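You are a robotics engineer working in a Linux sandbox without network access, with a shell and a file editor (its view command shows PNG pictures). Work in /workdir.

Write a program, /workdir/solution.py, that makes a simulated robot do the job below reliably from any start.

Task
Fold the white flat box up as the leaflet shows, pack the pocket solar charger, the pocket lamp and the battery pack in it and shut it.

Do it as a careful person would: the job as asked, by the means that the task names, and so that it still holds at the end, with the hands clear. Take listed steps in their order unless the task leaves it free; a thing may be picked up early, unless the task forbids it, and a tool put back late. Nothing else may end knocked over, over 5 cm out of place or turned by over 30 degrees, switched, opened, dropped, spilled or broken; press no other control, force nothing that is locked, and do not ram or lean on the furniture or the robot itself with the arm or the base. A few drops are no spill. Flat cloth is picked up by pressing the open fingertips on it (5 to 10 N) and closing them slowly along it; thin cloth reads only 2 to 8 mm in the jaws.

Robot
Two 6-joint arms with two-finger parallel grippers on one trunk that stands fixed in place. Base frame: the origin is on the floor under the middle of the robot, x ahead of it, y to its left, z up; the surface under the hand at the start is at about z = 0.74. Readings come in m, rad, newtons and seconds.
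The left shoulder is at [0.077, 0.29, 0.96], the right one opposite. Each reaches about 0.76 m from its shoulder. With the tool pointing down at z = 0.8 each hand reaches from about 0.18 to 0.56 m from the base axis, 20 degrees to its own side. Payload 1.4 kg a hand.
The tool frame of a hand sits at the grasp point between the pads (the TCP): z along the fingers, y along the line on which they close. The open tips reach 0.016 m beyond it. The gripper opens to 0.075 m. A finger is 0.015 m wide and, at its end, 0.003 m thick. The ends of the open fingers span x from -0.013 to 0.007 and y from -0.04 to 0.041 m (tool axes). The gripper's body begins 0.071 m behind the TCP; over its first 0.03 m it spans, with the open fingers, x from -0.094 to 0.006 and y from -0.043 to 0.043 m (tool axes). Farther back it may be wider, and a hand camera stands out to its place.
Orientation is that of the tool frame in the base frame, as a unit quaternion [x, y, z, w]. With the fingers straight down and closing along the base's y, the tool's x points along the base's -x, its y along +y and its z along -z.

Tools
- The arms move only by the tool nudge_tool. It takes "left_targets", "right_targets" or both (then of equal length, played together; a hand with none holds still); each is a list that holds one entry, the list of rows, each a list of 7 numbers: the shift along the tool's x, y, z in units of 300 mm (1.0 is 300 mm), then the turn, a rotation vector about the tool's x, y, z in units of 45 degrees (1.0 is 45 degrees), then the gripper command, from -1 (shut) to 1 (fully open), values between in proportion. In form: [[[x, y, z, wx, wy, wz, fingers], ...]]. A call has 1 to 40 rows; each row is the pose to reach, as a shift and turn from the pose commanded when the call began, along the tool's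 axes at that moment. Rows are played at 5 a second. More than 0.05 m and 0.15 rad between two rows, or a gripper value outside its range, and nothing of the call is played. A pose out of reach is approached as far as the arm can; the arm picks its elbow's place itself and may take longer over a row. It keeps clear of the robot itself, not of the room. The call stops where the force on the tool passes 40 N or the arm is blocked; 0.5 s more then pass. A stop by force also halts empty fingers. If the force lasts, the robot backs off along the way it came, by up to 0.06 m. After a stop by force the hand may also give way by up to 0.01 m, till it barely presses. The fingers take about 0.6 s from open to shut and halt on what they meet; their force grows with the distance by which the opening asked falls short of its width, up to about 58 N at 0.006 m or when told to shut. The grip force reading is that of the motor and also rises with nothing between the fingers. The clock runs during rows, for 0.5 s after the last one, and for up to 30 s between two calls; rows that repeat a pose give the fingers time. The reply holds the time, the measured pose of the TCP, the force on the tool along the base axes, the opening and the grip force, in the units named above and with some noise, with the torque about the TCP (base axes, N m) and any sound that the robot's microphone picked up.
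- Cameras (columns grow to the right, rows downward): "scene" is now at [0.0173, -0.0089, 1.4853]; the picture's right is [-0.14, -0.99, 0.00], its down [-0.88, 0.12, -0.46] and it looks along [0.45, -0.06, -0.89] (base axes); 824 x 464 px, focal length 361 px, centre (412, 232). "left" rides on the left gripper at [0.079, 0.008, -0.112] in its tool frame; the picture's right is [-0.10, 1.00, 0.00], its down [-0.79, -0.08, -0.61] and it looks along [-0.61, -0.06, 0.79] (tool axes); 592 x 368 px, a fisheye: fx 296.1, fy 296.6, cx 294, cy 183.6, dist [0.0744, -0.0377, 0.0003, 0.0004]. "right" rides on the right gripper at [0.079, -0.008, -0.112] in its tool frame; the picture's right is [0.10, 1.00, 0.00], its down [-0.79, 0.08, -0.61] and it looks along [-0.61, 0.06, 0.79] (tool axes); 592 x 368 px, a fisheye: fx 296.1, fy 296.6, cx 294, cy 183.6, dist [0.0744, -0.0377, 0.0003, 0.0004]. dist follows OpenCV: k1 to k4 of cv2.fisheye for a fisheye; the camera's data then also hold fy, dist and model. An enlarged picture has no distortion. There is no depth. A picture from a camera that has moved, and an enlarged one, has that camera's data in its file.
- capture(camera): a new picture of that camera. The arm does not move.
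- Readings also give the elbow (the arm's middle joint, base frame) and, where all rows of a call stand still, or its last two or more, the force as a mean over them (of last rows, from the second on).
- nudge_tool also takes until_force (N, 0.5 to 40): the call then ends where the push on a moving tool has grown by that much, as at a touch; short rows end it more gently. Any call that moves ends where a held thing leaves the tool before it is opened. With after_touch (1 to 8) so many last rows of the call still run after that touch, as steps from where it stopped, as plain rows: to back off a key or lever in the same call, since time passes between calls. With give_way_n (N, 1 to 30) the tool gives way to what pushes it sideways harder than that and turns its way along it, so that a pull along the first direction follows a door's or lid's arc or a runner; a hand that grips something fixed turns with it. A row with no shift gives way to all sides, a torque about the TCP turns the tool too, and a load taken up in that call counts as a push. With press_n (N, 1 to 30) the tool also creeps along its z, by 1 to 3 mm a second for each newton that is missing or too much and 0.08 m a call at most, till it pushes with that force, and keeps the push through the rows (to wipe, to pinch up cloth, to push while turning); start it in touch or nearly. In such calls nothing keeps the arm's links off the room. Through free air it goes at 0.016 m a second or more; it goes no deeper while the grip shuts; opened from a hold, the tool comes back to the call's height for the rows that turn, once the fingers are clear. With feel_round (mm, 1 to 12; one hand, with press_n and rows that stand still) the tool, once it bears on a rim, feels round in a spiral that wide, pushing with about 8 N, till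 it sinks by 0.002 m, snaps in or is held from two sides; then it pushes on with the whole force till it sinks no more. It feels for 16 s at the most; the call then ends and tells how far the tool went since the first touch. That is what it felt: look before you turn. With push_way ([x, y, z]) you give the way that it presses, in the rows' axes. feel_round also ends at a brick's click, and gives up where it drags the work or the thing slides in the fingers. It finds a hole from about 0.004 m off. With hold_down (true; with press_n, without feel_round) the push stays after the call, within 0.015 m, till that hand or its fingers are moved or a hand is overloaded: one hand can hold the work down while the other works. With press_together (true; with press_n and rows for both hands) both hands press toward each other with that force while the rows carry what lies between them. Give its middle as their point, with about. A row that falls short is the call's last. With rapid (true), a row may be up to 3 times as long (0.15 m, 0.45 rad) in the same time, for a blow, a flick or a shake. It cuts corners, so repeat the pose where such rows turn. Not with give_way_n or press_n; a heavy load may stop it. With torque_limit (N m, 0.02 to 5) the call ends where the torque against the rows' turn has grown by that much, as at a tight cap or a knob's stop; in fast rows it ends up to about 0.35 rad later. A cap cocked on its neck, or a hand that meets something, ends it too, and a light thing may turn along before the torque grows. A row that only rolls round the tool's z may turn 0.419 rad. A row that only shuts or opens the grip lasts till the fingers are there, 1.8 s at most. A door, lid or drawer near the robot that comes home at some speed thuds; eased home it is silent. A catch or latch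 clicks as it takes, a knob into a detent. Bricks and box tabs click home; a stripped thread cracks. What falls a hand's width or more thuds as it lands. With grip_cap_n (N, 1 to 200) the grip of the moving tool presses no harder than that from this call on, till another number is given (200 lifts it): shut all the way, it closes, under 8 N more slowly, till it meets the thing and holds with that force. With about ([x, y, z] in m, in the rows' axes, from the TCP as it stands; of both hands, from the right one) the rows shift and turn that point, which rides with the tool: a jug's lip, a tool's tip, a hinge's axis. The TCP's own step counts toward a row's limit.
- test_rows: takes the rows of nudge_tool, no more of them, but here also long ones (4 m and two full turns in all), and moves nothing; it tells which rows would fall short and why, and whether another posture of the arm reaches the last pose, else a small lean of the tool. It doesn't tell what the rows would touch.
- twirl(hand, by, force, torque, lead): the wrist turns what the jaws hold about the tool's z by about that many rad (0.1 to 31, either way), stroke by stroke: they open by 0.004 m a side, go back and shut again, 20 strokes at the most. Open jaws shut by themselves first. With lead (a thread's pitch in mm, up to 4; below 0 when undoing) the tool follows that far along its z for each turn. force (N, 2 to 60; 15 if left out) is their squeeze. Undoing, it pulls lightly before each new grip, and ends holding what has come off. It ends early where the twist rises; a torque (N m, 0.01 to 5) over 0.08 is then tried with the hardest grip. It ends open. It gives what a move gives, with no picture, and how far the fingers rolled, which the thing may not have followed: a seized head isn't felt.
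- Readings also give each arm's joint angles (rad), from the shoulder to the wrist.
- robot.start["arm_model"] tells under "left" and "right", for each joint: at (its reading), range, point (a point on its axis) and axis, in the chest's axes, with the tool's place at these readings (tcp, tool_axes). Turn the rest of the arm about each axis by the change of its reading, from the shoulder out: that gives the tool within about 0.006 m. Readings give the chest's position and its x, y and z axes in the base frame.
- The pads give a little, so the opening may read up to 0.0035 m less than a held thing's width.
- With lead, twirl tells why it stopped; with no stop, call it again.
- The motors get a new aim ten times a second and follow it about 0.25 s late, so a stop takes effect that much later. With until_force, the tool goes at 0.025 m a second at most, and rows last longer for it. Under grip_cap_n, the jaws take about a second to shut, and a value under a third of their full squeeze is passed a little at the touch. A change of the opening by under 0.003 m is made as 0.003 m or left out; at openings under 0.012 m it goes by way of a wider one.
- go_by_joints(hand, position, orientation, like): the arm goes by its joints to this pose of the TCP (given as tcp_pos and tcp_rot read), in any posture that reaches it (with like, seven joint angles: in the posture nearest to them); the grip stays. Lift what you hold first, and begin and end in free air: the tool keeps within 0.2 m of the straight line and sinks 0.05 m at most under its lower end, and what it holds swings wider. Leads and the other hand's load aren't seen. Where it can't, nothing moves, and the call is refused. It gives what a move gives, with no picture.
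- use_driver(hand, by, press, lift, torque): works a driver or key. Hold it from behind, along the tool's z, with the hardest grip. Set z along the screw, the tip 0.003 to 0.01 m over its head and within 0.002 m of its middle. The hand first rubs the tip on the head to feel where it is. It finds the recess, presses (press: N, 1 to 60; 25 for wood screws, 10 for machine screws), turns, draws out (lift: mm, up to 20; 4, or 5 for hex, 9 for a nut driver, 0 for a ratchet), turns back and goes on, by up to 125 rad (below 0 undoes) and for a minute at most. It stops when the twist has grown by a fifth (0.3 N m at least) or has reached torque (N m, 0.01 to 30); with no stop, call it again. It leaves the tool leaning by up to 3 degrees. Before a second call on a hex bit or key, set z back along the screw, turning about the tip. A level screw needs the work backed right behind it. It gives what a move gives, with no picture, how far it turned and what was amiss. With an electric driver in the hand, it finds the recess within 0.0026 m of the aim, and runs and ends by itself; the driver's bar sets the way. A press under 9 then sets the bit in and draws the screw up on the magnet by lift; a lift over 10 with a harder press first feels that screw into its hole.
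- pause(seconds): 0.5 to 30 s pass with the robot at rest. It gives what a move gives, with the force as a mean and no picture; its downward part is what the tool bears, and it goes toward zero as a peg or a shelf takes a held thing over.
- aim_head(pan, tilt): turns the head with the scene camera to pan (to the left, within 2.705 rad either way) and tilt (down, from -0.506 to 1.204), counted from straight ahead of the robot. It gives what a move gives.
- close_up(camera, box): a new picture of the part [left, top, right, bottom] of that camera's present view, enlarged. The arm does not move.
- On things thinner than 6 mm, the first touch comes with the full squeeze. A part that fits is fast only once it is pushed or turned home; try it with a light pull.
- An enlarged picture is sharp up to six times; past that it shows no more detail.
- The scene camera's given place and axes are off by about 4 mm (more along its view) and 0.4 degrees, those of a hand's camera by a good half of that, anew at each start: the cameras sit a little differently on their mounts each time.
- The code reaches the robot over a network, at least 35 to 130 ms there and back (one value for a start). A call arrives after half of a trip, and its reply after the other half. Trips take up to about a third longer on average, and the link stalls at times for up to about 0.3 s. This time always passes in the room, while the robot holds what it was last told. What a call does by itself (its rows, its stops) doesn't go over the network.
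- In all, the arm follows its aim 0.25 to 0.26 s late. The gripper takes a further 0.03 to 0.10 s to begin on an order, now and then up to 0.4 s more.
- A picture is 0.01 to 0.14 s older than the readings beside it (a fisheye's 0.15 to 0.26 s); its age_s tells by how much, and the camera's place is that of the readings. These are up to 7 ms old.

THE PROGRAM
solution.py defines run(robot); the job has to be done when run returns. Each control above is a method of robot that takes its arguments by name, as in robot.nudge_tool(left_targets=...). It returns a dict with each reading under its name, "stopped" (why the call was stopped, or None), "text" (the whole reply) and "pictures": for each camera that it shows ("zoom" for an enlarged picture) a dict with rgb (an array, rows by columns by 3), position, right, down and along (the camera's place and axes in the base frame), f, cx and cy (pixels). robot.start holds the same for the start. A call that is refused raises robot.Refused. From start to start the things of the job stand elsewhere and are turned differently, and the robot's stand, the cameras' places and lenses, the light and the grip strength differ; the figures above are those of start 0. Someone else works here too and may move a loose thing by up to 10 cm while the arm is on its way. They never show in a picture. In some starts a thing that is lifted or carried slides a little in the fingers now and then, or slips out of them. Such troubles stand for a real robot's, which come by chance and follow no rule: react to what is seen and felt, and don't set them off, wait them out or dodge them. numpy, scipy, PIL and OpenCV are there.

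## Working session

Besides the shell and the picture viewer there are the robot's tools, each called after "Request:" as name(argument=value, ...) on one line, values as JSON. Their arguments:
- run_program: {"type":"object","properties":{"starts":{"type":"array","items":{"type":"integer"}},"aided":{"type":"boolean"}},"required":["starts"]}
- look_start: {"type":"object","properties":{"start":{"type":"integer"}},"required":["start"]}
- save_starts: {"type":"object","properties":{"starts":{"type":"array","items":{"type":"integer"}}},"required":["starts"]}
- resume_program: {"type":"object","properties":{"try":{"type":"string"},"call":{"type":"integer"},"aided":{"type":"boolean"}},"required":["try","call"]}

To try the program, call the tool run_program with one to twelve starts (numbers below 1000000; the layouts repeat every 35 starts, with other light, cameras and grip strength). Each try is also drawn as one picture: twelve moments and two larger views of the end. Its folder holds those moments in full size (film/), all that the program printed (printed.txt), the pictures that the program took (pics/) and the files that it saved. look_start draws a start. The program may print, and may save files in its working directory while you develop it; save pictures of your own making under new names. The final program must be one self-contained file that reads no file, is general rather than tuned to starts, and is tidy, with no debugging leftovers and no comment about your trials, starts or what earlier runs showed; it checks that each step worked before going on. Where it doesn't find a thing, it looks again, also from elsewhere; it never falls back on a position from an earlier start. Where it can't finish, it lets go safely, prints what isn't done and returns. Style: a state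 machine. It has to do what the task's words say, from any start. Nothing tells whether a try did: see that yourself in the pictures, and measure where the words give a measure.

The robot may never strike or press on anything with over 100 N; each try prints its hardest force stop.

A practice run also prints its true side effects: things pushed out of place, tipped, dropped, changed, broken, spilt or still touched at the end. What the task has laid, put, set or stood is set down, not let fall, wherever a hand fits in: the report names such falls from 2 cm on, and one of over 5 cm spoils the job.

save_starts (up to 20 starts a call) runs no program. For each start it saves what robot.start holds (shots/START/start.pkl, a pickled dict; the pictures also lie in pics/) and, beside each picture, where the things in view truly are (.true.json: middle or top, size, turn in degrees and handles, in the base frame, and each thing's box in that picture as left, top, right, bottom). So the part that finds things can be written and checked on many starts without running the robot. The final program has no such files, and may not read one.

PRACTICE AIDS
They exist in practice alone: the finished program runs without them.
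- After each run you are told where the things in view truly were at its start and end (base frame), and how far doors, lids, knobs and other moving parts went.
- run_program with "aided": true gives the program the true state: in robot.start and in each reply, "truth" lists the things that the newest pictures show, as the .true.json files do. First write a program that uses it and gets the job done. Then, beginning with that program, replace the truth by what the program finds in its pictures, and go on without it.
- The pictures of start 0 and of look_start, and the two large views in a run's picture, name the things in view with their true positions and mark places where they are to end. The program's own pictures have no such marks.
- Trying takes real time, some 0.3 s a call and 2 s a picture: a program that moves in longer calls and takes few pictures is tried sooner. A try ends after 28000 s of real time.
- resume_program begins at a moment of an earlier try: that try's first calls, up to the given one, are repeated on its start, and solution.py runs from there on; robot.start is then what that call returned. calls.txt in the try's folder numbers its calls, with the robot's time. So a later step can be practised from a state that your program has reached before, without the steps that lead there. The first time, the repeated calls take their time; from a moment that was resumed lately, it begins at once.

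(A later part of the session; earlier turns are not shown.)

```bash
cd /workdir; cat parts/25_play.py parts/28_view.py parts/29_room.py parts/30_plan.py
```

```text
def item_grip(width, tilt, back):
    """A grip across a thing that lies along its frame's x axis."""
    R = tool(180 * back, tilt)
    p = rz(180 * back) @ vec(9, 0, 4)
    take = [Beat([(p + up(75), R, width + 22), (p + up(34),)], settle=True),
            Beat([(p,)] + still(4, width - 5), step=12, jaws=(width - 4.5, width + 2.5))]
    return Grip(take, Way(p + up(25), R, width - 5),
                [Beat([(p + up(12),), (p + up(2),), ()], step=8), Beat(still(3, width + 7) + [(p + up(75),)], step=25)])


class Hands(Body):
    """Plays skills, and finds ways through free air between them."""

    def __init__(self, robot):
        super().__init__(robot)
        self.room = None

    def sweep(self, hand, q, stops, gap):
        """Fingertip poses along which the joints turn evenly from stop to stop, never dipping between them."""
        arm, ways = self.arms[hand], []
        for stop in stops:
            goal, low = arm.posture(stop.p, stop.R)[0], min(arm.true_tip(q)[0][2], stop.p[2])
            for share in np.linspace(0, 1, int(abs(goal - q).max() / 0.12) + 2)[1:-1]:
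                p, R = arm.true_tip(q + share * (goal - q))
                ways.append(Way(np.maximum(p, (-np.inf, -np.inf, low)), R, gap))
            ways.append(Way(stop.p, stop.R, gap))
            q = goal
        return ways

    def route(self, hand, goal, over=110):
        """The ways from where a hand is to a pose, over the things on the table and clear of the other arm."""
        arm, other = self.arms[hand], self.arms[OTHER[hand]].figure()
        here = arm.aim
        if np.linalg.norm((goal.p - here.p)[:2]) < 40 and np.linalg.norm(turn_of(here.R.T @ goal.R)) < 0.5:
            return [goal]
        ends = [Way(np.maximum(w.p, (-np.inf, -np.inf, over)), w.R) for w in (here, goal)]
        ends = [high if arm.posture(high.p, high.R)[1] > 1 else w for high, w in zip(ends, (here, goal))]
        rest, best = arm.rest(), None
        detours = [[]] + [[Way(rest.p + shift, rest.R)] for shift in ((0, 0, 0), (60, 0, 0), (0, 0, 90), (90, 0, 90))]
        for detour in detours:
            ways = [Way(ends[0].p, here.R)] + self.sweep(hand, arm.posture(ends[0].p, here.R)[0], detour + ends[1:], goal.gap)
            p, R = np.array([w.p for w in ways]), np.array([w.R for w in ways])
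            _, joints, corners = arm.posture(p, R)
            balls = arm.balls(p, R, 50, corners)
            room = min(apart(balls, other).min() - 10, 10 * joints.min(), self.room.clearance(balls).min())
            if best is None or room > best[0] + 3:
                best = room, ways
            if room > 15:
                break
        if best[0] < -15:
            raise Trouble("the %s hand finds no free way" % hand)
        return best[1] + [goal]

    def go(self, hand, goal):
        self.move({hand: self.route(hand, goal)})
        self.arms[hand].parked = False

    def park(self, *hands):
        for hand in hands or HANDS:
            if not self.arms[hand].parked:
                self.go(hand, self.arms[hand].rest())
                self.arms[hand].parked = True

    def play(self, beats, worker):
        for beat in beats:
            if beat.until_click and self.clicks >= 2:
                continue
            ways = {h: w for h, w in zip((worker, OTHER[worker]), beat.ways) if w}
            for hand, (first, *_) in ways.items():
                if self.arms[hand].parked:
                    self.go(hand, first)
            self.move(ways, beat.step)
            if beat.settle:
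                self.settle(list(ways))
            if beat.wait:
                self.wait(beat.wait)
            hand = next(iter(ways))
            if beat.jaws and not beat.jaws[0] <= self.arms[hand].width <= beat.jaws[1]:
                raise Trouble("the %s jaws read %.1f mm" % (hand, self.arms[hand].width))
            if beat.leave:
                self.park(hand)


# ---------------------------------------------------------------------------------------------------- the cameras

class View:
    """A picture and its camera."""

    def __init__(self, picture):
        self.rgb = picture["rgb"]
        self.place = np.array(picture["position"]) * 1000 - TABLE
        u, _, v = np.linalg.svd(np.c_[picture["right"], picture["down"], picture["along"]])
        self.axes = u @ v
        self.focal = vec(picture["f"], picture.get("fy", picture["f"]))
        self.centre = vec(picture["cx"], picture["cy"]) - 0.5
        self.fisheye = picture["dist"] if picture.get("model") == "fisheye" else None
        self.size = vec(*self.rgb.shape[1::-1])

    def at(self, place, axes):
        view = copy.copy(self)
        view.place, view.axes = place, axes
        return view

    def moved(self, by):
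        return self.at(self.place + by[:3], turn(by[3:]) @ self.axes)

    def pixels(self, points):
        d = (points - self.place) @ self.axes
        if self.fisheye is None:
            return self.centre + self.focal * d[..., :2] / np.maximum(d[..., 2:], 1)
        r = np.linalg.norm(d[..., :2], axis=-1, keepdims=True)
        angle = np.minimum(np.arctan2(r, d[..., 2:]), 1.45)
        bent = angle * np.polyval([*self.fisheye[::-1], 1], angle ** 2)
        return self.centre + self.focal * d[..., :2] * bent / (r + 1e-9)

    def ground(self, pixels, height=0):
        """The places at a height over the table that the pixels show."""
        rays = np.insert((pixels - self.centre) / self.focal, 2, 1, -1) @ self.axes.T
        return self.place - rays * (self.place[2] - height) / np.minimum(rays[..., 2:], -0.05)

    def shade(self, points):
        """Where the points seem to lie on the table top."""
        return self.place + (points - self.place) * self.place[2] / (self.place[2] - points[..., 2:])

    def shows(self, pixels, border=4):
        return ((pixels > border) & (pixels < self.size - border)).all(-1)


def sample(image, pixels):
    rows = np.float32(pixels).reshape(len(pixels), -1, 2)
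    values = cv2.remap(image, rows, None, cv2.INTER_LINEAR, borderMode=cv2.BORDER_REPLICATE)
    return values.reshape(pixels.shape[:-1] + image.shape[2:])


def paint(image, pixels, value):
    cv2.fillPoly(image, [np.int32(np.round(np.clip(pixels, -9999, 9999) * 16))], value, shift=4)
    return image


def paint_hull(image, pixels, value):
    return paint(image, cv2.convexHull(np.float32(pixels)), value)


def blank_rim():
    """Points along the edge of the flat blank and its slots, with their outward normals."""
    shapes = [panel.outline for panel in PANELS.values()] + SLOTS
    card = np.zeros((1700, 2200), np.uint8)
    for shape in shapes:
        paint(card, (np.array(shape) + 170) * 5, int(shape not in SLOTS))
    rim = []
    for shape in map(np.array, shapes):
        for a, b in zip(shape, np.roll(shape, -1, 0)):
            n, across = int(np.linalg.norm(b - a) / 4), unit(b - a)[::-1] * (1, -1)
            for p, normal in itertools.product(np.linspace(a, b, 2 * n + 1)[1::2], (across, -across)):
                inside, *outside = sample(card, (p + 170 + np.outer((-1, 0.8, 2, 3, 4.2), normal)) * 5)
                if inside and not any(outside):
                    rim.append((*p, THICKNESS, *normal, 0))
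    return np.hsplit(np.array(rim), 2)


RIM, RIM_NORMALS = blank_rim()


def edge_offsets(grey, pixels, normals, reach):
    """How far along each normal the card's edge lies, and whether there is one."""
    steps, white = np.arange(-reach - 2, reach + 2.1, 0.5), np.percentile(grey, 97)
    profile = sample(grey, pixels[:, None] + normals[:, None] * steps[:, None])
    fall = (profile[:, :-4] - profile[:, 4:]) * (profile[:, :-4] > 0.54 * white)
    best = np.clip(np.argmax(fall * (1 - 0.3 * (steps[2:-2] / reach) ** 2), 1), 1, fall.shape[1] - 2)
    a, b, c = (fall[np.arange(len(best)), best + k] for k in (-1, 0, 1))
    return steps[best + 2] + 0.5 * np.clip(0.5 * (a - c) / np.minimum(a - 2 * b + c, -1e-3), -1, 1), b > 0.09 * white


def align(view, box, hidden, doubt, reaches, by=np.zeros(6)):
    """Move a camera until the blank's rim lies on its picture. Gives the move, its weight and the share that fits."""
    grey = cv2.GaussianBlur(np.float32(view.rgb.min(2)), (0, 0), 0.6)
    rim, outward = box.outer(RIM), RIM_NORMALS @ box.axes.T
    rim = rim - np.outer(((view.place - rim) * outward).sum(1) > 0, up(0.6 * THICKNESS))
    prior, steps = np.diag(np.repeat(doubt, 3) ** -2.0), np.repeat((0.1, 1e-4), 3)
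    for reach in reaches:
        now = view.moved(by)
        pixels = now.pixels(rim)
        normals = (now.pixels(rim + np.cross(up(1), outward)) - pixels)[:, ::-1] * (-1, 1)
        normals /= np.linalg.norm(normals, axis=1, keepdims=True) + 1e-9
        offsets, found = edge_offsets(grey, pixels, normals, reach)
        seen = view.shows(pixels) & (sample(hidden, pixels) == 0)
        J = np.array([((view.moved(by + d).pixels(rim) - pixels) * normals).sum(1) for d in np.diag(steps)]).T / steps
        change = np.zeros(6)
        for slack in (3, 3, 3, 1, 1, 1, 1, 1):
            miss = offsets - J @ change
            weights = (seen & found) / (1 + (miss / max(0.25 * slack * reach, 0.4)) ** 2) ** 2
            weight = J.T @ (J * weights[:, None])
            change = np.linalg.solve(weight + prior, J.T @ (weights * offsets) - prior @ by)
        by = by + change
    return by, weight + prior, (seen & found & (abs(miss) < 1)).sum() / max(seen.sum(), 0.3 * len(rim))


class Calibration:
    """Learns the errors of one arm's readings from its camera's pictures of the flat blank."""

    DOUBT = np.r_[np.radians((1, 1.5, 1.5, 3, 3, 3)), 12, 12, 8, np.radians((1, 1, 1)), 2, 2, 2.5, np.radians((.3, .3, .3))]
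    SCATTER = np.r_[0.7, 0.7, 0.7, np.radians((0.2, 0.2, 0.2))]
    OWN_FINGERS = vec((9, -7, 2), (9, 7, 2), (9, 48, -85), (9, -48, -85), (-15, -7, 2), (-15, 7, 2), (-60, 30, -45), (-60, -30, -45))

    def __init__(self, arm, picture):
        view = View(picture)
        self.arm, self.sightings = arm, []
        self.lens = view.at(arm.read_R.T @ (view.place - arm.read_p) - TIP, arm.read_R.T @ view.axes)
        corners = self.lens.pixels(self.OWN_FINGERS)
        corners = np.r_[corners, corners * (1, 0) + (0, view.size[1])]
        self.hidden = paint_hull(np.zeros(view.rgb.shape[:2], np.uint8), corners, 1)

    def camera(self, q, errors):
        p, R = self.arm.true_tip(q, errors)
        return p + R @ (self.lens.place + errors[12:15]), R @ turn(errors[15:]) @ self.lens.axes

    def miss(self, q, errors, place, axes):
        p, R = self.camera(q, errors)
        return np.r_[p - place, turn_of(R @ axes.T)]

    def poses(self, box, room, other, count=9):
        """Poses that show much of the blank and together tell the most about the errors, nearest first."""
        draw, arm = np.random.default_rng(0).uniform, self.arm
        p = box.origin + draw((-250, -330, 80), (200, 330, 170), (12000, 3))
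        R = Rotation.from_euler("XZY", draw((-45, 0, -15), (45, 360, 45), p.shape), True).as_matrix() @ rx(180)
        q, joints, corners = arm.posture(p, R)
        balls = arm.balls(p, R, 0, corners)
        good = np.flatnonzero((joints > 6) & (room.clearance(balls) > 35) & (balls[..., 2].min(1) > 60))
        good = good[apart(balls[good], other) > 50]
        rim = (box.outer(RIM[::8]) - p[good, None]) @ R[good]
        pixels = self.lens.pixels(rim)
        seen = self.lens.shows(pixels, 15) & (sample(self.hidden, pixels) == 0)
        good = good[np.argsort(-(seen * np.minimum(1, 330 / np.linalg.norm(rim - self.lens.place, axis=-1)) ** 2).sum(1))[:120]]
        slopes = {i: np.array([self.miss(q[i], e, *self.camera(q[i], np.zeros(18))) for e in np.diag(self.DOUBT / 100)])
                  * 100 / self.SCATTER for i in good}
        known, chosen = np.eye(18), []
        while slopes and len(chosen) < count:
            chosen.append(max(slopes, key=lambda i: np.linalg.slogdet(known + slopes[i] @ slopes[i].T)[1]))
            slope = slopes.pop(chosen[-1])
            known += slope @ slope.T
        here = arm.q
        while chosen:
            i = min(chosen, key=lambda i: abs(q[i] - here).max())
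            here = q[i]
            chosen.remove(i)
            yield Way(p[i], R[i], 0)

    def add(self, picture, box):
        view = View(picture)
        R = view.axes @ self.lens.axes.T
        q = self.arm.inverse(view.place - R @ (self.lens.place + TIP), R, self.arm.read_q)[0]
        view = view.at(*self.camera(q, self.arm.errors))
        turns = itertools.product((0, -0.07, 0.07), (0, -0.07, 0.07)) if len(self.sightings) < 3 else [(0, 0)]
        fits = [align(view, box, self.hidden, (30, 0.15), (30, 22, 15, 10, 6, 4, 2.5, 2),
                      np.r_[0, 0, 0, view.axes[:, :2] @ start]) for start in turns]
        by, weight, share = max(fits, key=lambda fit: fit[2])
        if share > 0.45:
            view, spread = view.moved(by), np.linalg.inv(weight) + np.diag(self.SCATTER ** 2)
            self.sightings.append((q, view.place, view.axes, np.linalg.inv(np.linalg.cholesky(spread))))
            self.arm.errors = optimize.least_squares(self.misses, self.arm.errors / self.DOUBT, loss="soft_l1").x * self.DOUBT
        return share

    def misses(self, scaled):
        return np.concatenate([scaled] + [whiten @ self.miss(q, scaled * self.DOUBT, place, axes)
                                          for q, place, axes, whiten in self.sightings])


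# ---------------------------------------------------------------------------------------------------- the room

CELL, CORNER = 5, vec(-100, -1000)
PLAN = np.stack(np.meshgrid(np.arange(-100, 1000, CELL), np.arange(-1000, 600, CELL), 0.0, indexing="ij"), -1)[:, :, 0]
PLATFORM = vec((170, -365, 125), (170, 365, 125), (-200, 365, 125), (-200, -365, 125))


def cells(points):
    """Places as pixels of a picture of the table from above."""
    return (points[..., 1::-1] - CORNER[::-1]) / CELL


def lookup(field, points):
    i = np.clip(np.int32((points[..., :2] - CORNER) / CELL + 0.5), 0, np.array(field.shape[:2]) - 1)
    return field[i[..., 0], i[..., 1]]


def empty_plan():
    return np.zeros(PLAN.shape[:2], np.uint8)


def distance_from(mask):
    return cv2.distanceTransform(np.uint8(mask == 0), cv2.DIST_L2, 5) * CELL


def tones(rgb, blur=0.8):
    """The logarithm of the brightness, and how much bluer than red each pixel is."""
    r, g, b = np.moveaxis(np.log(cv2.GaussianBlur(np.float32(rgb), (0, 0), blur) + 8), -1, 0)
    return np.stack([(r + g + b) / 3, b - r], -1)


class Room:
    """The table top, and the things on and behind it that must not be touched."""

    LAYER, TALLEST = 20, 280

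    def __init__(self, views, table, card, loose):
        bare, contrast = np.zeros(PLAN.shape[:2], bool), table[1] - card[1]
        for view in views:
            pixels = view.pixels(PLAN)
            light, blue = np.moveaxis(sample(tones(view.rgb, 1.2), pixels) - table, -1, 0)
            bare |= view.shows(pixels) & (-0.7 < light) & (light < 0.36) & (-0.42 * contrast < blue) & (blue < 0.16)
        eye, movable = views[0], empty_plan()
        for shape in loose:
            paint_hull(movable, cells(eye.shade(shape)), 1)
        movable = distance_from(movable) < 13
        self.covered = paint_hull(empty_plan(), cells(eye.shade(PLATFORM)), 1) > 0
        solid = ndimage.binary_opening(bare & ~self.covered, np.ones((4, 4)))
        labels, _ = ndimage.label(solid | movable | (distance_from(self.covered) < 13))
        hull = cv2.convexHull(np.float32(PLAN[solid & np.isin(labels, labels[movable])][:, :2]))[:, 0]
        top = paint(empty_plan(), cells(hull), 1)
        self.inside = distance_from(1 - top) - distance_from(top)
        behind = np.zeros_like(bare)
        for a, b in zip(hull, np.roll(hull, -1, 0)):
            outward = unit(b - a)[::-1] * (1, -1)
            if outward @ unit(a + b) > 0.75 and np.linalg.norm(b - a) > 60:
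                behind |= (PLAN[..., :2] - a) @ outward > 0
        bare = ndimage.binary_dilation(bare) | movable | self.covered
        self.taken = column = ~bare & ((self.inside > 12) | behind)
        layers = []
        for z in range(0, 2 * self.TALLEST, self.LAYER):
            layers.append(column & (z <= self.TALLEST))
            column = column & ~lookup(bare, eye.shade(PLAN + up(z + self.LAYER / 2)))
        self.space = ndimage.distance_transform_edt(~np.stack(layers, -1), (CELL, CELL, self.LAYER)).astype(np.float32)

    def distance(self, points):
        i = np.clip(np.int32((points - (*CORNER, 0)) / (CELL, CELL, self.LAYER) + 0.5), 0, np.array(self.space.shape) - 1)
        return self.space[i[..., 0], i[..., 1], i[..., 2]]

    def clearance(self, balls, push=0):
        """The room that an arm has to the things, the robot's platform and the table."""
        balls, radii = balls[..., :Arm.BELOW_ELBOW, :], Arm.RADII[:Arm.BELOW_ELBOW]
        platform = np.linalg.norm(np.maximum(balls[..., ::2] - PLATFORM[0, ::2], 0), axis=-1) - 2 * push
        room = (np.minimum(platform, self.distance(balls)) - radii).min(-1)
        return np.minimum(room, 2 * ((balls[..., 2] - radii)[..., Arm.FINGERS:8].min(-1) - 3))


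# ---------------------------------------------------------------------------------------------------- the planning

class Task:
    """A skill given to one hand, with the poses that stand for it when places for the box are compared."""

    def __init__(self, beats, worker):
        self.beats, self.worker = beats, worker
        self.hands = (worker, OTHER[worker])
        self.poses, self.pairs = ([], []), set()
        last, index = [Way(), Way()], [None, None]
        for beat in beats:
            for i in range(max(map(len, beat.ways))):
                for role, ways in enumerate(beat.ways):
                    if i < len(ways):
                        last[role] = follow(last[role], ways[i])
                        index[role] = self.keep(role, last[role])
                if None not in index:
                    self.pairs.add(tuple(index))
            if beat.leave:
                index[0 if beat.ways[0] else 1] = None

    def keep(self, role, way):
        for i, known in enumerate(self.poses[role]):
            if np.linalg.norm(known.p - way.p) < 14 and np.trace(known.R.T @ way.R) > 1 + 2 * cosd(7):
                if np.linalg.norm(way.force) > np.linalg.norm(known.force):
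                    self.poses[role][i] = known._replace(force=way.force)
                return i
        self.poses[role].append(way)
        return len(self.poses[role]) - 1

    def ease(self, arms, room, places):
        """For many places of the box: the degrees left to the joints' limits, or less where room is short."""
        ease, alive, spin = np.full(len(places), 20.0), np.arange(len(places)), spins(places)

        def stance(role, i):
            way, arm = self.poses[role][i], arms[self.hands[role]]
            p, R = spin[alive] @ way.p + places[alive] * (1, 1, 0), spin[alive] @ way.R
            return (arm, p, R, way.gap, *arm.posture(p, R)[1:])

        def figure(role, i):
            arm, p, R, gap, _, corners = stance(role, i)
            return arm.balls(p, R, gap, corners)

        everyone = [(role, i) for role in (0, 1) for i in range(len(self.poses[role]))]
        tests = [lambda k=k: stance(*k)[4] for start in range(4) for k in everyone[start::4]]
        tests += [lambda k=k: room.clearance(figure(*k), np.linalg.norm(self.poses[k[0]][k[1]].force)) / 2 for k in everyone]
        tests += [lambda a=a, b=b: apart(figure(0, a), figure(1, b)) / 2 - 3 for a, b in self.pairs]
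        for test in tests:
            if len(alive):
                ease[alive] = np.minimum(ease[alive], test())
                alive = alive[ease[alive] > 0]
        return ease
```

```bash
cd /workdir; cat parts/40_see.py; cat dev/p1.py; cat dev/coll.py; cat dev/hz.py
```

```text
# ---------------------------------------------------------------------------------------------------- the seeing

def cut_edges():
    """For the panels whose corrugated edge shows when they stand: points on that edge and their outward normals."""
    edges = {}
    for name, panel in PANELS.items():
        if name.split()[-1] in ("side", "ear", "wing", "flap"):
            outline, points = np.array(panel.outline), []
            for a, b in zip(outline, np.roll(outline, -1, 0)):
                outward = unit(b - a)[::-1] * (1, -1)
                outward *= np.sign(outward @ (a - outline.mean(0)))
                if outward @ np.cross((*panel.axis, 0), up(-1))[:2] > -0.5 and not (name.endswith("side") and abs(outward[0]) > 0.5):
                    n = int(np.linalg.norm(b - a) / 3)
                    points += [(*p, THICKNESS / 2, *outward, 0) for p in np.linspace(a, b, 2 * n + 1)[1::2]]
            edges[name] = np.hsplit(np.array(points), 2)
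    return edges


CUT_EDGES = cut_edges()
FACES = {name: np.array([(*p, z) for z in (0.8, THICKNESS) for p in panel.outline]) for name, panel in PANELS.items()}


def climb(score, x, steps, rounds):
    """The best place near x, by ever smaller steps along each axis."""
    x, steps, best = np.array(x, float), np.array(steps, float), score(x)
    for _ in range(rounds):
        for _ in range(5):
            before = best
            for step in np.r_[np.diag(steps), -np.diag(steps)]:
                value = score(x + step)
                if value > best:
                    x, best = x + step, value
            if best == before:
                break
        steps /= 2
    return x, best


def box_candidates(view, angles, count=3):
    """Poses at which the box, a bright shape on dark ground, fits the picture best."""
    pixels = view.pixels(PLAN)
    light = cv2.copyMakeBorder(sample(tones(view.rgb), pixels)[..., 0], 60, 60, 60, 60, cv2.BORDER_REPLICATE)
    shapes, fits = outlines(angles).values(), []
    for yaw in range(-180, 180, 5):
        shape = np.zeros((121, 121), np.uint8)
        for outline in shapes:
            paint(shape, (outline @ rz(yaw).T)[:, 1::-1] / CELL + 60, 1)
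        ring = cv2.dilate(shape, np.ones((7, 7))) - shape
        lining = shape - cv2.erode(shape, np.ones((7, 7)))
        fit = cv2.matchTemplate(light, np.float32(lining / lining.sum() - ring / ring.sum()), cv2.TM_CCORR)
        fit *= view.shows(pixels) & (np.linalg.norm(PLAN, axis=-1) < 900)
        fits.append((fit.max(), *PLAN.reshape(-1, 3)[fit.argmax(), :2], yaw))
    chosen = []
    for _, *pose in sorted(fits, reverse=True):
        if all(abs(wrap(pose[2] - other[2])) > 25 for other in chosen):
            chosen.append(pose)
    return chosen[:count]


class Sight:
    """A picture of the head camera, read for where it shows card and where bare table."""

    def __init__(self, view, table, card, room, arms, items):
        self.view = view
        self.balanced = view.rgb * np.exp(vec(1, 0, -1) * (table[1] - 0.1) / 2 - table[0])
        self.hidden = np.zeros(view.rgb.shape[:2], np.uint8)
        for balls in arms:
            sizes = (Arm.RADII + 14) * view.focal[0] / np.maximum((balls - view.place) @ view.axes[:, 2], 50)
            for pixel, size in zip(np.clip(view.pixels(balls), -9999, 9999), sizes):
                cv2.circle(self.hidden, tuple(map(int, pixel)), int(size), 1, -1)
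        blind = self.hidden.copy()
        for name, frame in items.items():
            paint_hull(blind, view.pixels(frame.outer(block(ITEMS[name].size, 4))), 1)
        self.open = np.ones(blind.shape, bool)
        if room:
            self.open = lookup((room.inside > 5) & (distance_from(room.taken | room.covered) > 5), view.ground(np.stack(np.meshgrid(*map(np.arange, view.size)), -1)))
        light, blue = np.moveaxis((tones(view.rgb) - table) / (card - table), -1, 0)
        self.card = np.float32(np.clip(4 * np.maximum(light, 0.85 * blue) - 2.1, -1, 1) * (self.open & (blind == 0)))
        brown = card[1] - tones(view.rgb, 1.3)[..., 1]
        self.brown = np.float32(np.clip(brown / 0.25, 0, 1) * (brown < 0.8) * (blind == 0))

    def silhouette(self, frame, moves):
        mask = np.zeros(self.card.shape, np.uint8)
        for name, face in FACES.items():
            paint_hull(mask, self.view.pixels(frame.outer(face @ moves[name][0].T + moves[name][1])), 1)
        return mask

    def score(self, pose, moves):
        """Square millimetres of card under the model, less those of table, plus its cut edges that are seen."""
        frame, view = Frame(*pose), self.view
        mask = self.silhouette(frame, moves)
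        area = cv2.mean(self.card, mask)[0] * cv2.countNonZero(mask) * ((frame.origin - view.place) @ view.axes[:, 2] / view.focal[0]) ** 2
        points = frame.outer(np.concatenate([p @ moves[name][0].T + moves[name][1] for name, (p, _) in CUT_EDGES.items()]))
        normals = np.concatenate([n @ moves[name][0].T for name, (_, n) in CUT_EDGES.items()]) @ frame.axes.T
        facing = np.clip(2 * normals @ unit(view.place - frame.origin), 0, 1)
        return area + 24 * facing @ sample(self.brown, view.pixels(points))

    def agreement(self, pose, angles):
        """The share of the band along the model's outline that looks as it should."""
        mask = self.silhouette(Frame(*pose), hinges(angles))
        band = (cv2.dilate(mask, np.ones((13, 13))) > cv2.erode(mask, np.ones((13, 13)))) & (self.card != 0)
        return np.mean((self.card[band] > 0) == (mask[band] > 0)) if band.sum() > 600 else np.nan

    def place_box(self, pose, angles, coarse=8):
        moves = hinges(angles)
        return climb(lambda x: self.score(x, moves), pose, (coarse, coarse, coarse / 3), int(np.log2(coarse)) + 2)

    def fit_box(self, pose, guesses, free):
        """The pose and the free angles that fit best, starting from the best of some guesses at the angles."""
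        (pose, _), angles = max(((self.place_box(pose, angles), angles) for angles in guesses), key=lambda fit: fit[0][1])
        for name in free:
            trials = ({**angles, name: angle} for angle in (angles[name], *range(0, 130, 3)))
            angles = max(trials, key=lambda trial: self.score(pose, hinges(trial)) - 0.5 * abs(trial[name] - angles[name]))
        x, _ = climb(lambda x: self.score(x[:3], hinges({**angles, **dict(zip(free, x[3:]))})),
                     (*pose, *(angles[name] for name in free)), (2, 2, 0.7, *[4] * len(free)), 3)
        return x[:3], {**angles, **dict(zip(free, x[3:]))}

    def items(self):
        """For each of the three things, the places where something of its colour and shape lies, and how well it fits."""
        view, found = self.view, {}
        for name, item in ITEMS.items():
            own = np.array(item.colour, bool)
            vivid = self.balanced[..., own].min(-1) - self.balanced[..., ~own].max(-1) > item.strength
            mask = cv2.morphologyEx(np.uint8(vivid & (self.hidden == 0)), cv2.MORPH_CLOSE, np.ones((5, 5)))
            found[name], corners = [], block(item.size, -1)
            for outline in cv2.findContours(mask, cv2.RETR_EXTERNAL, cv2.CHAIN_APPROX_SIMPLE)[0]:
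                hull = np.float32(cv2.convexHull(outline)[:, 0])
                middle, sides, yaw = cv2.minAreaRect(np.float32(view.ground(hull, item.size[2] / 2)[:, :2]))
                if not 0.5 < sides[0] * sides[1] / (item.size[0] * item.size[1]) < 2.2:
                    continue

                def overlap(pose):
                    model = cv2.convexHull(np.float32(view.pixels(Frame(*pose).outer(corners))))
                    shared = cv2.intersectConvexConvex(model, hull)[0]
                    return shared / (cv2.contourArea(model) + cv2.contourArea(hull) - shared)

                pose, fit = max((climb(overlap, (*middle, yaw + spin), (4, 4, 8), 5) for spin in (0, 90)), key=lambda f: f[1])
                if fit > 0.65:
                    found[name].append((Frame(*pose), fit))
        return found


def colours(view, box):
    """The tones of the table around the flat blank, and those of the blank."""
    picture = tones(view.rgb)
    ring, lining = (view.pixels(box.outer(RIM + k * RIM_NORMALS)) for k in (16, -12))
    around = sample(picture, ring[view.shows(ring)])
    return np.median(around[around[:, 1] >= np.percentile(around[:, 1], 35)], 0), np.median(sample(picture, lining), 0)
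from hz import *
from coll import survey_pose
import time,glob
def arms_of(start,r):
    out=[]
    for h in HANDS:
        a=Arm(h,start); w=a.rest() if h=='left' else survey_pose(a); out.append(a.balls(w.p,w.R,60,a.posture(w.p,w.R)[2]))
    return out
TN={'solar charger':'pocket solar charger','lamp':'pocket lamp','battery pack':'battery pack'}
def tf(t): return vec(t['centre'][0]*1000,t['centre'][1]*1000,wrap(t['yaw']+90))
def survey(D):
    v=View(D['survey']['pictures']['scene']); t0=time.time(); C=box_candidates(v,FLAT); best=[]
    for c in C:
        table,card=colours(v,Frame(*c)); S=Sight(v,table,card,None,arms_of(D['start'],D['survey']),{}); pose,_=S.place_box(c,FLAT); best.append((S.agreement(pose,FLAT),pose))
    ag,pose=max(best,key=lambda x:x[0]); T=tf(D['truth']['white flat box']); print('cands',[round(b[0],2) for b in best],pose-T,'%.1fs'%(time.time()-t0))
    z=View(D['blank']['pictures']['zoom']); by,w,sh=align(z,Frame(*pose),np.zeros(z.rgb.shape[:2],np.uint8),(6,0.01),(12,8,4,2.5,2)); print('  by',by[:3],np.degrees(by[3:]),'%.2f'%sh)
    v=v.moved(by); table,card=colours(v,Frame(*pose)); S=Sight(v,table,card,None,arms_of(D['start'],D['survey']),{}); F=S.items(); items={}
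    for n,L in F.items():
        print('  ',n,[(f.pose.round(),round(q,2)) for f,q in L],tf(D['truth'][TN[n]]) if TN[n] in D['truth'] else ''); items[n]=min(L,key=lambda x:np.linalg.norm(x[0].origin[:2]-pose[:2])/1000-x[1])[0]
    t0=time.time(); loose=[Frame(*pose).outer(o) for o in outlines(FLAT).values()]+[f.outer(block(ITEMS[n].size)) for n,f in items.items()]
    R=Room([v,View(D['start']['pictures']['scene']),View(D['rest']['pictures']['scene']).moved(by)],table,card,loose); print('  room %.1fs'%(time.time()-t0),table.round(2)*100,card.round(2)*100)
    return v,R,pose,items,by,table,card
def draw(v,R):
    im=sample(v.rgb,v.pixels(PLAN)).copy(); h=(R.space==0).sum(-1)*20
    im[R.taken]=im[R.taken]*0.4+np.stack([150+0*h,h*0.5,0*h],-1)[R.taken]; im[abs(R.inside)<6]=(0,255,0); im[R.covered]=im[R.covered]//2+np.uint8((0,0,60))
    return cv2.resize(im[::-1,::-1],None,fx=1.7,fy=1.7)
if __name__=='__main__':
    ims=[]
    for f in sorted(glob.glob('/workdir/runs/*/coll.pkl')):
        D=pickle.load(open(f,'rb')); print(f[14:-9]); v,R,*_=survey(D); ims.append(draw(v,R))
    while len(ims)%3: ims.append(ims[0]*0)
    cv2.imwrite('/workdir/pics/a.png',np.vstack([np.hstack(ims[i:i+3]) for i in range(0,len(ims),3)])[:,:,::-1])
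from hz import *
class Crude(NoRoom):
    def __init__(s,box): s.F=Frame(*box.pose[:2],-45 if box.pose[0]<260 else 0)
    def clearance(s,balls,push=0):
        b=s.F.inner(balls); r=Arm.RADII
        d=np.linalg.norm(np.maximum(np.stack([150-b[...,0],b[...,1]+150,b[...,2]-270],-1),0),axis=-1)-r
        return np.minimum(np.minimum(NoRoom.clearance(s,balls,push),d.min(-1)),(230-b[...,0]-r).min(-1))
def survey_pose(a):
    return Way(a.points[0]*(1,1,0)+vec(50,270*a.side,270),tool(180+80*a.side,25),60)
def f(b):
    import time
    D={'start':b.robot.start if hasattr(b,'robot') else None,'truth':dict(b.truth),'cal':[],'touch':[]}; real='Dry' not in type(b).__name__
    b.room=NoRoom(); b.park('left'); b.go('right',survey_pose(b.arms['right']))
    b.call('aim_head',pan=-0.3,tilt=1.1); r=b.call('capture',camera='scene'); b.room=Crude(b.box)
    if real:
        D['survey']=r; b.scene=r['pictures']['scene']
        D['blank']=b.look(235,(45,0,0)); b.find()
        c=np.mean([b.item(n).origin for n in WIDTH],0); D['items']=b.look(230,b.box.inner(c))
    for h in HANDS:
        a=b.arms[h]; 
        if real:
            r=b.call('capture',camera=h) if 0 else None
        keep=(a.read_p,a.read_R); a.read(D['start']); C=Calibration(a,D['start']['pictures'][h]); a.read_p,a.read_R=keep
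        t0=time.time(); P=list(C.poses(b.box,b.room,b.arms[OTHER[h]].figure())); print(h,len(P),'%.1fs'%(time.time()-t0),end=' ')
        for w in P:
            b.go(h,w); b.move({h:[Way(),Way()]}); r=b.call('capture',camera=h)
            if real:
                D['cal'].append((h,r)); print('%.2f'%C.add(r['pictures'][h],b.box),end=' '); a.aim=a.aim._replace(**dict(zip('pR',a.true_tip(a.q))))
        e=a.errors; print('\n  ',np.degrees(e[:6]),e[6:9],np.degrees(e[9:12]),e[12:15],np.degrees(e[15:]),'rms %.2f'%np.sqrt(np.mean(C.misses(e/C.DOUBT)[18:]**2)) if real else '')
        pts=b.box.outer([(u,v,3) for u in (-120,-25,25,130,180) for v in (-70,0,70)]); done=0
        for R in (tool(180,15,0),tool(180+50*a.side,35,0),tool(180-40*a.side,20,25*a.side),tool(180,35,-30*a.side)):
            m=a.posture(pts,np.broadcast_to(R,(len(pts),3,3))); cl=b.room.clearance(a.balls(pts,np.broadcast_to(R,(len(pts),3,3)),0,m[2])); k=np.argmax(np.minimum(m[1],cl/2))
            if min(m[1][k],cl[k]/2)<5 or done>=3: continue
            p=pts[k]+up(drop(R,0)); b.go(h,Way(p+up(40),R,0)); b.move({h:[Way(p+up(12))]}); b.settle([h]); b.move({h:[Way(p+up(1)),Way(p,None,None,up(-5)),Way(force=up(-5))]},4); done+=1
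            if real:
                tip,S=a.tip(); print('   z %.1f F %.0f'%(tip[2]-drop(S,0)-3,a.push[2]),end=''); D['touch'].append((h,tip,S,b.look(60,b.box.inner(p)),a.errors.copy()))
            b.move({h:[Way(p+up(60))]})
        print(); b.park(h)
    if real:
        D['after']=b.look(235,(45,0,0)); D['truth1']=dict(b.truth); D['rest']=b.call('capture',camera='scene'); pickle.dump(D,open('coll.pkl','wb'))
        b.call('aim_head',pan=2.5,tilt=0); print('t',b.clock)
def run(robot):
    b=Dev(robot,cal=False)
    try: f(b)
    except Trouble as e: print('TROUBLE',e)
if __name__=='__main__':
    for s in map(int,sys.argv[1:]):
        def g(b):
            b.robot=type('R',(),{'start':pickle.load(open('/workdir/shots/%d/start.pkl'%s,'rb'))}); f(b)
        print('==',s); dry(g,None,s)
"""dev harness on top of parts/"""
import sys,os,pickle; sys.path.insert(0,'/workdir/dev')
from full import *
np.set_printoptions(precision=1,suppress=True,linewidth=200)
SHORT={'right side':'rs','left side':'ls','right front ear':'rfe','left front ear':'lfe','right back ear':'rbe','left back ear':'lbe','front wall':'fw','wall top':'wt','inner wall':'iw','back wall':'bw','lid':'lid','right lid wing':'rw','left lid wing':'lw','lid flap':'fl'}
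CAL={'left':vec(0.2,0.3,0.5,3.7,-0.4,-2.0, 19.7,2.2,-4.2, 0.8,-0.8,0),'right':vec(0.2,-0.1,0.5,0,0.9,-0.1, 3.6,1.4,-3.3, -0.1,-0.4,0)}
class NoRoom:
    def clearance(s,balls,push=0):
        b=balls[...,:17,:]; r=Arm.RADII[:17]
        return np.minimum((np.hypot(np.maximum(b[...,0]-170,0),np.maximum(b[...,2]-130,0))-r).min(-1)-2*push,2*(b[...,4:8,2].min(-1)-6))
class Dev(Hands):
    def __init__(s,robot,cal=True):
        Hands.__init__(s,robot); s.n=0; s.truth={}; s.note(robot.start); s.scene={k:v for k,v in robot.start['pictures']['scene'].items() if k!='rgb'}
        s.room=NoRoom()
        for h,a in s.arms.items():
            c=CAL[h]*cal; a.errors[:12]=np.r_[np.radians(c[:6]),c[6:9],np.radians(c[9:])]; a.restart()
        s.find()
    def note(s,r):
        for t in r.get('truth') or []: s.truth[t['name'].replace('white flat box ','')]=t
    def call(s,name,**kw):
        r=Hands.call(s,name,**kw); s.n+=1; s.note(r); s.clock=r.get('clock',0)
        if r.get('stopped'): print(' STOP',s.n,r['stopped'][:90])
        for l in r['text'].split('\n'):
            if any(k in l.lower() for k in('click','sound','thud','out of reach')): print(' TEXT',l[:200])
        return r
    def find(s):
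        t=s.truth['white flat box']; s.box=Frame(t['centre'][0]*1000,t['centre'][1]*1000,wrap(t['yaw']+90))
    def item(s,name):
        t=s.truth[name]; return Frame(t['centre'][0]*1000,t['centre'][1]*1000,wrap(t['yaw']+90))
    def ang(s,*keys):
        a={SHORT[k]:t['now'] for k,t in s.truth.items() if k in SHORT}
        return ' '.join('%s %.0f'%(k,a[k]) for k in (keys or a) if k in a and (keys or abs(a[k])>1))
    def rep(s,tag='',*keys):
        t=s.truth['white flat box']; f=lambda v:'(%.0f %.0f %.0f)'%tuple(v); d=s.box.inner(vec(*t['centre'])*1000-TABLE); dy=wrap(t['yaw']+90-s.box.pose[2])
        mvd='' if abs(d[:2]).max()<1.5 and not t['tilt'] and abs(dy)<0.6 else 'box %s %.0f %s'%(f(d),dy,t['tilt'])
        print(tag,'t%.0f'%s.clock,' '.join('%s%s F%s w%.1f'%(h[0],f(s.box.inner(a.tip()[0])),f(a.push@s.box.axes),a.width) for h,a in s.arms.items() if not a.parked),s.ang(*keys),mvd)
    def do(s,beats,hand,side=-1,v=True,keys=()):
        for i,b in enumerate(within(s.box,on_side(side,beats))):
            try: s.play([b],hand)
            finally:
                if v: s.rep(' %d'%i,*keys)
    def look(s,half=170,at=(20,0,20)):
        c=s.scene; d=(s.box.outer(at)+TABLE)/1000-c['position']; z=d@c['along']; u=c['cx']+c['f']*(d@c['right'])/z; v=c['cy']+c['f']*(d@c['down'])/z
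        hh=c['f']*half/1000/z; hw=hh*824/464; u=np.clip(u,hw,824-hw); v=np.clip(v,hh,464-hh)
        return s.call('close_up',camera='scene',box=[int(u-hw),int(v-hh),int(u+hw),int(v+hh)])
    def ck(s,name):
        os.makedirs('ck',exist_ok=True); pickle.dump({k:v for k,v in s.__dict__.items() if k!='robot'},open('ck/%s.pkl'%name,'wb')); print('CK',name,'call',s.n)
def unpack(cls,ck):
    b=cls.__new__(cls); b.__dict__.update(pickle.load(open('/workdir/runs/%s.pkl'%ck.replace(':','/ck/'),'rb')))
    for h,a in b.arms.items(): a.side=1 if h=='left' else -1
    return b
def exp(f,ck=None):
    def run(robot):
        if ck: b=unpack(Dev,ck); b.robot=robot
        else: b=Dev(robot)
        try: f(b)
        except Trouble as e: print('TROUBLE at call',b.n,e); b.look()
    return run
class FakeRobot:
    """follows the commands exactly"""
    class Refused(Exception): pass
    def __init__(s,start): s.start=start
def dry(f,ck=None,shot=28):
    import json
    class Dry(Dev):
        def call(s,name,**kw): return {'text':'','stopped':None}
        def find(s):
            if not hasattr(s,'box'): Dev.find(s)
        def rep(s,*a): pass
        def ck(s,*a): pass
        def settle(s,h): s.rows=getattr(s,'rows',0)+7
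        def play(s,beats,w):
            for b in beats: b.jaws=None
            Dev.play(s,beats,w)
        def move(s,ways,step=45):
            path={}
            for h,w in ways.items():
                a=s.arms[h]; cmds,st=a.plan(w,step); a.aim,a.q,a.heading=st; a.told=cmds[-1][:2]; a.gap=a.width=cmds[-1][2]
                a.read_p,a.read_R=a.chain(a.q)[:2]; a.read_q=a.q; path[h]=cmds
            s.n+=1; n=max(map(len,path.values())); S={}; s.rows=getattr(s,'rows',0)+n+3
            for h,a in s.arms.items():
                c=path.get(h) or [(*a.told,0)]; c=c+c[-1:]*(n-len(c)); R=np.array([x[1] for x in c]); p=np.array([x[0] for x in c])+R@TIP
                q,m,co=a.posture(p,R); S[h]=a.balls(p,R,40,co); x=s.room.clearance(S[h]).min()
                if h in path and (m.min()<4 or x<5): print('  ! call',s.n,h,'margin %.0f x %.0f'%(m.min(),x),p[m.argmin()],np.degrees(q[m.argmin()]))
            d=apart(S['left'],S['right']).min()
            if d<25: print('  ! call',s.n,'arms %.0f'%d)
    if ck: b=unpack(Dry,ck)
    else:
        st=pickle.load(open('/workdir/shots/%d/start.pkl'%shot,'rb')); st['truth']=json.load(open('/workdir/shots/%d/pics/000_scene.true.json'%shot))['things']; b=Dry(FakeRobot(st))
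    try: f(b)
    except Trouble as e: print('TROUBLE after call',b.n,e)
    print('dry end',b.n,'seconds',b.rows/5)
def both(name,f,ck=None):
    if name=='__main__': dry(f,ck)
    return exp(f,ck)
WIDTH={'pocket solar charger':48,'pocket lamp':34,'battery pack':38}
def carry(b,name,to,tilt,back,hand):
    g=item_grip(WIDTH[name],tilt,back); F=b.item(name)
    b.play(within(F,g.take),hand); T=Frame(*to); b.move({hand:F.ways([g.carry])+T.ways([g.carry])}); b.play(within(T,g.let),hand); b.arms[hand].parked=True
def haul(b,g,to,hand):
    b.play(within(b.box,g.take),hand); a=b.box.pose; d=vec(*to)-a; d[2]=wrap(d[2]); n=int(max(np.hypot(*d[:2])/20,abs(d[2])/6))+1
    b.move({hand:[Frame(*(a+d*k/n)).ways([g.carry])[0] for k in range(n+1)]}); b.box=Frame(*to); b.play(within(b.box,g.let),hand); b.rep('hauled'); b.find()
def choose(b,tasks,at=None):
    P=(b.box.pose if at is None else vec(*at))[None]
    e={k:Task(*t).ease(b.arms,b.room,P)[0] for k,t in tasks.items()}; k=max(e,key=e.get); print('choose',k,'%.0f'%e[k]); return tasks[k]
def move_to(b,grips,to):
    a=b.box.pose; d=vec(*to)-a; d[2]=wrap(d[2]); P=np.array([a+d*k/6 for k in range(7)])
    e={(i,h):Task(g.take+g.let,h).ease(b.arms,b.room,P).min() for i,g in enumerate(grips) for h in HANDS}; k=max(e,key=e.get); print('grip',k,'%.0f'%e[k])
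    haul(b,grips[k[0]],to,k[1]); b.park(); b.look(); b.find()
def step(b,tasks,*keys,v=True):
    beats,h=choose(b,tasks); b.do(beats,h,keys=keys,v=v); b.park(); b.look(); b.rep('end'); b.find()
def ears(side): return {(h,u,hd,t,tl):(on_side(side,fold_ears(grip_on_side(1,wall_grip(u,-97,tool(hd,t),CARD)),{-1:0,1:0},tl)),h) for h in HANDS for u in (-25,25) for hd in (0,180) for t in (5,28) for tl in (5,18)}
def fronts(): return {(s,h,gh,gt,t,ph,pt):(on_side(s,roll_front(wall_grip(20,-97,tool(gh,gt),CARD),t,tool(ph,pt))),h) for s in (-1,1) for h in HANDS for gh in (0,) for gt in (5,28) for t in (-5,8,20) for ph,pt in ((-90,5),(90,5),(-90,14))}
def locks(): return {(h,hd,t,l):(lock_front(tool(hd,t,l)),h) for h in HANDS for hd,t in ((180,0),(0,0),(0,20)) for l in (-25,0,25)}
def wings(side): return {(h,gv,gh,gt,hd,t):(on_side(side,fold_edge(wall_grip(-53,gv,tool(gh,gt),DOUBLE_WALL),Frame(165,-92,0),102,hd,t)),h) for h in HANDS for gv in (-60,) for gh in (90,-90) for gt in (5,28) for hd in (0,180) for t in (5,20,35)}
def flaps(): return {(h,gv,gh,gt,hd,t):(fold_edge(wall_grip(-53,gv,tool(gh,gt),DOUBLE_WALL),Frame(204.6,0,90),140,hd,t),h) for h in HANDS for gv in (-60,60) for gh in (90,-90) for gt in (5,28) for hd in (0,180) for t in (5,20,35)}

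def shuts(ts=(10,25),prs=(-13,13),pls=(22,35)): return {(s,h,t,pr,pl):(on_side(s,shut_lid(78,t,pr,pl)),h) for s in (-1,1) for h in HANDS for t in ts for pr in prs for pl in pls}
SLOT={'pocket solar charger':-51,'pocket lamp':5,'battery pack':56}
def pack(b,name):
    F=b.item(name); best=None
    for h in HANDS:
        for tilt in (0,10):
            for back in (0,1):
                for flip in (0,180):
                    g=item_grip(WIDTH[name],tilt,back); T=Frame(*b.box.outer((8,SLOT[name],0))[:2],b.box.pose[2]+flip)
                    e=min(Task(g.take,h).ease(b.arms,b.room,F.pose[None])[0],Task(g.take,h).ease(b.arms,b.room,T.pose[None])[0])-tilt/5
                    if best is None or e>best[0]: best=e,h,tilt,back,flip,g,T
    e,h,tilt,back,flip,g,T=best; print('pack',name,best[:5])
    b.play(within(F,g.take),h); b.rep('took'); high=g.carry._replace(p=g.carry.p+up(55))
    b.move({h:F.ways([high])}); b.move({h:b.route(h,T.ways([high])[0],85)}); b.settle([h])
    b.play(within(T,g.let),h); b.rep('put'); b.arms[h].parked=True
```

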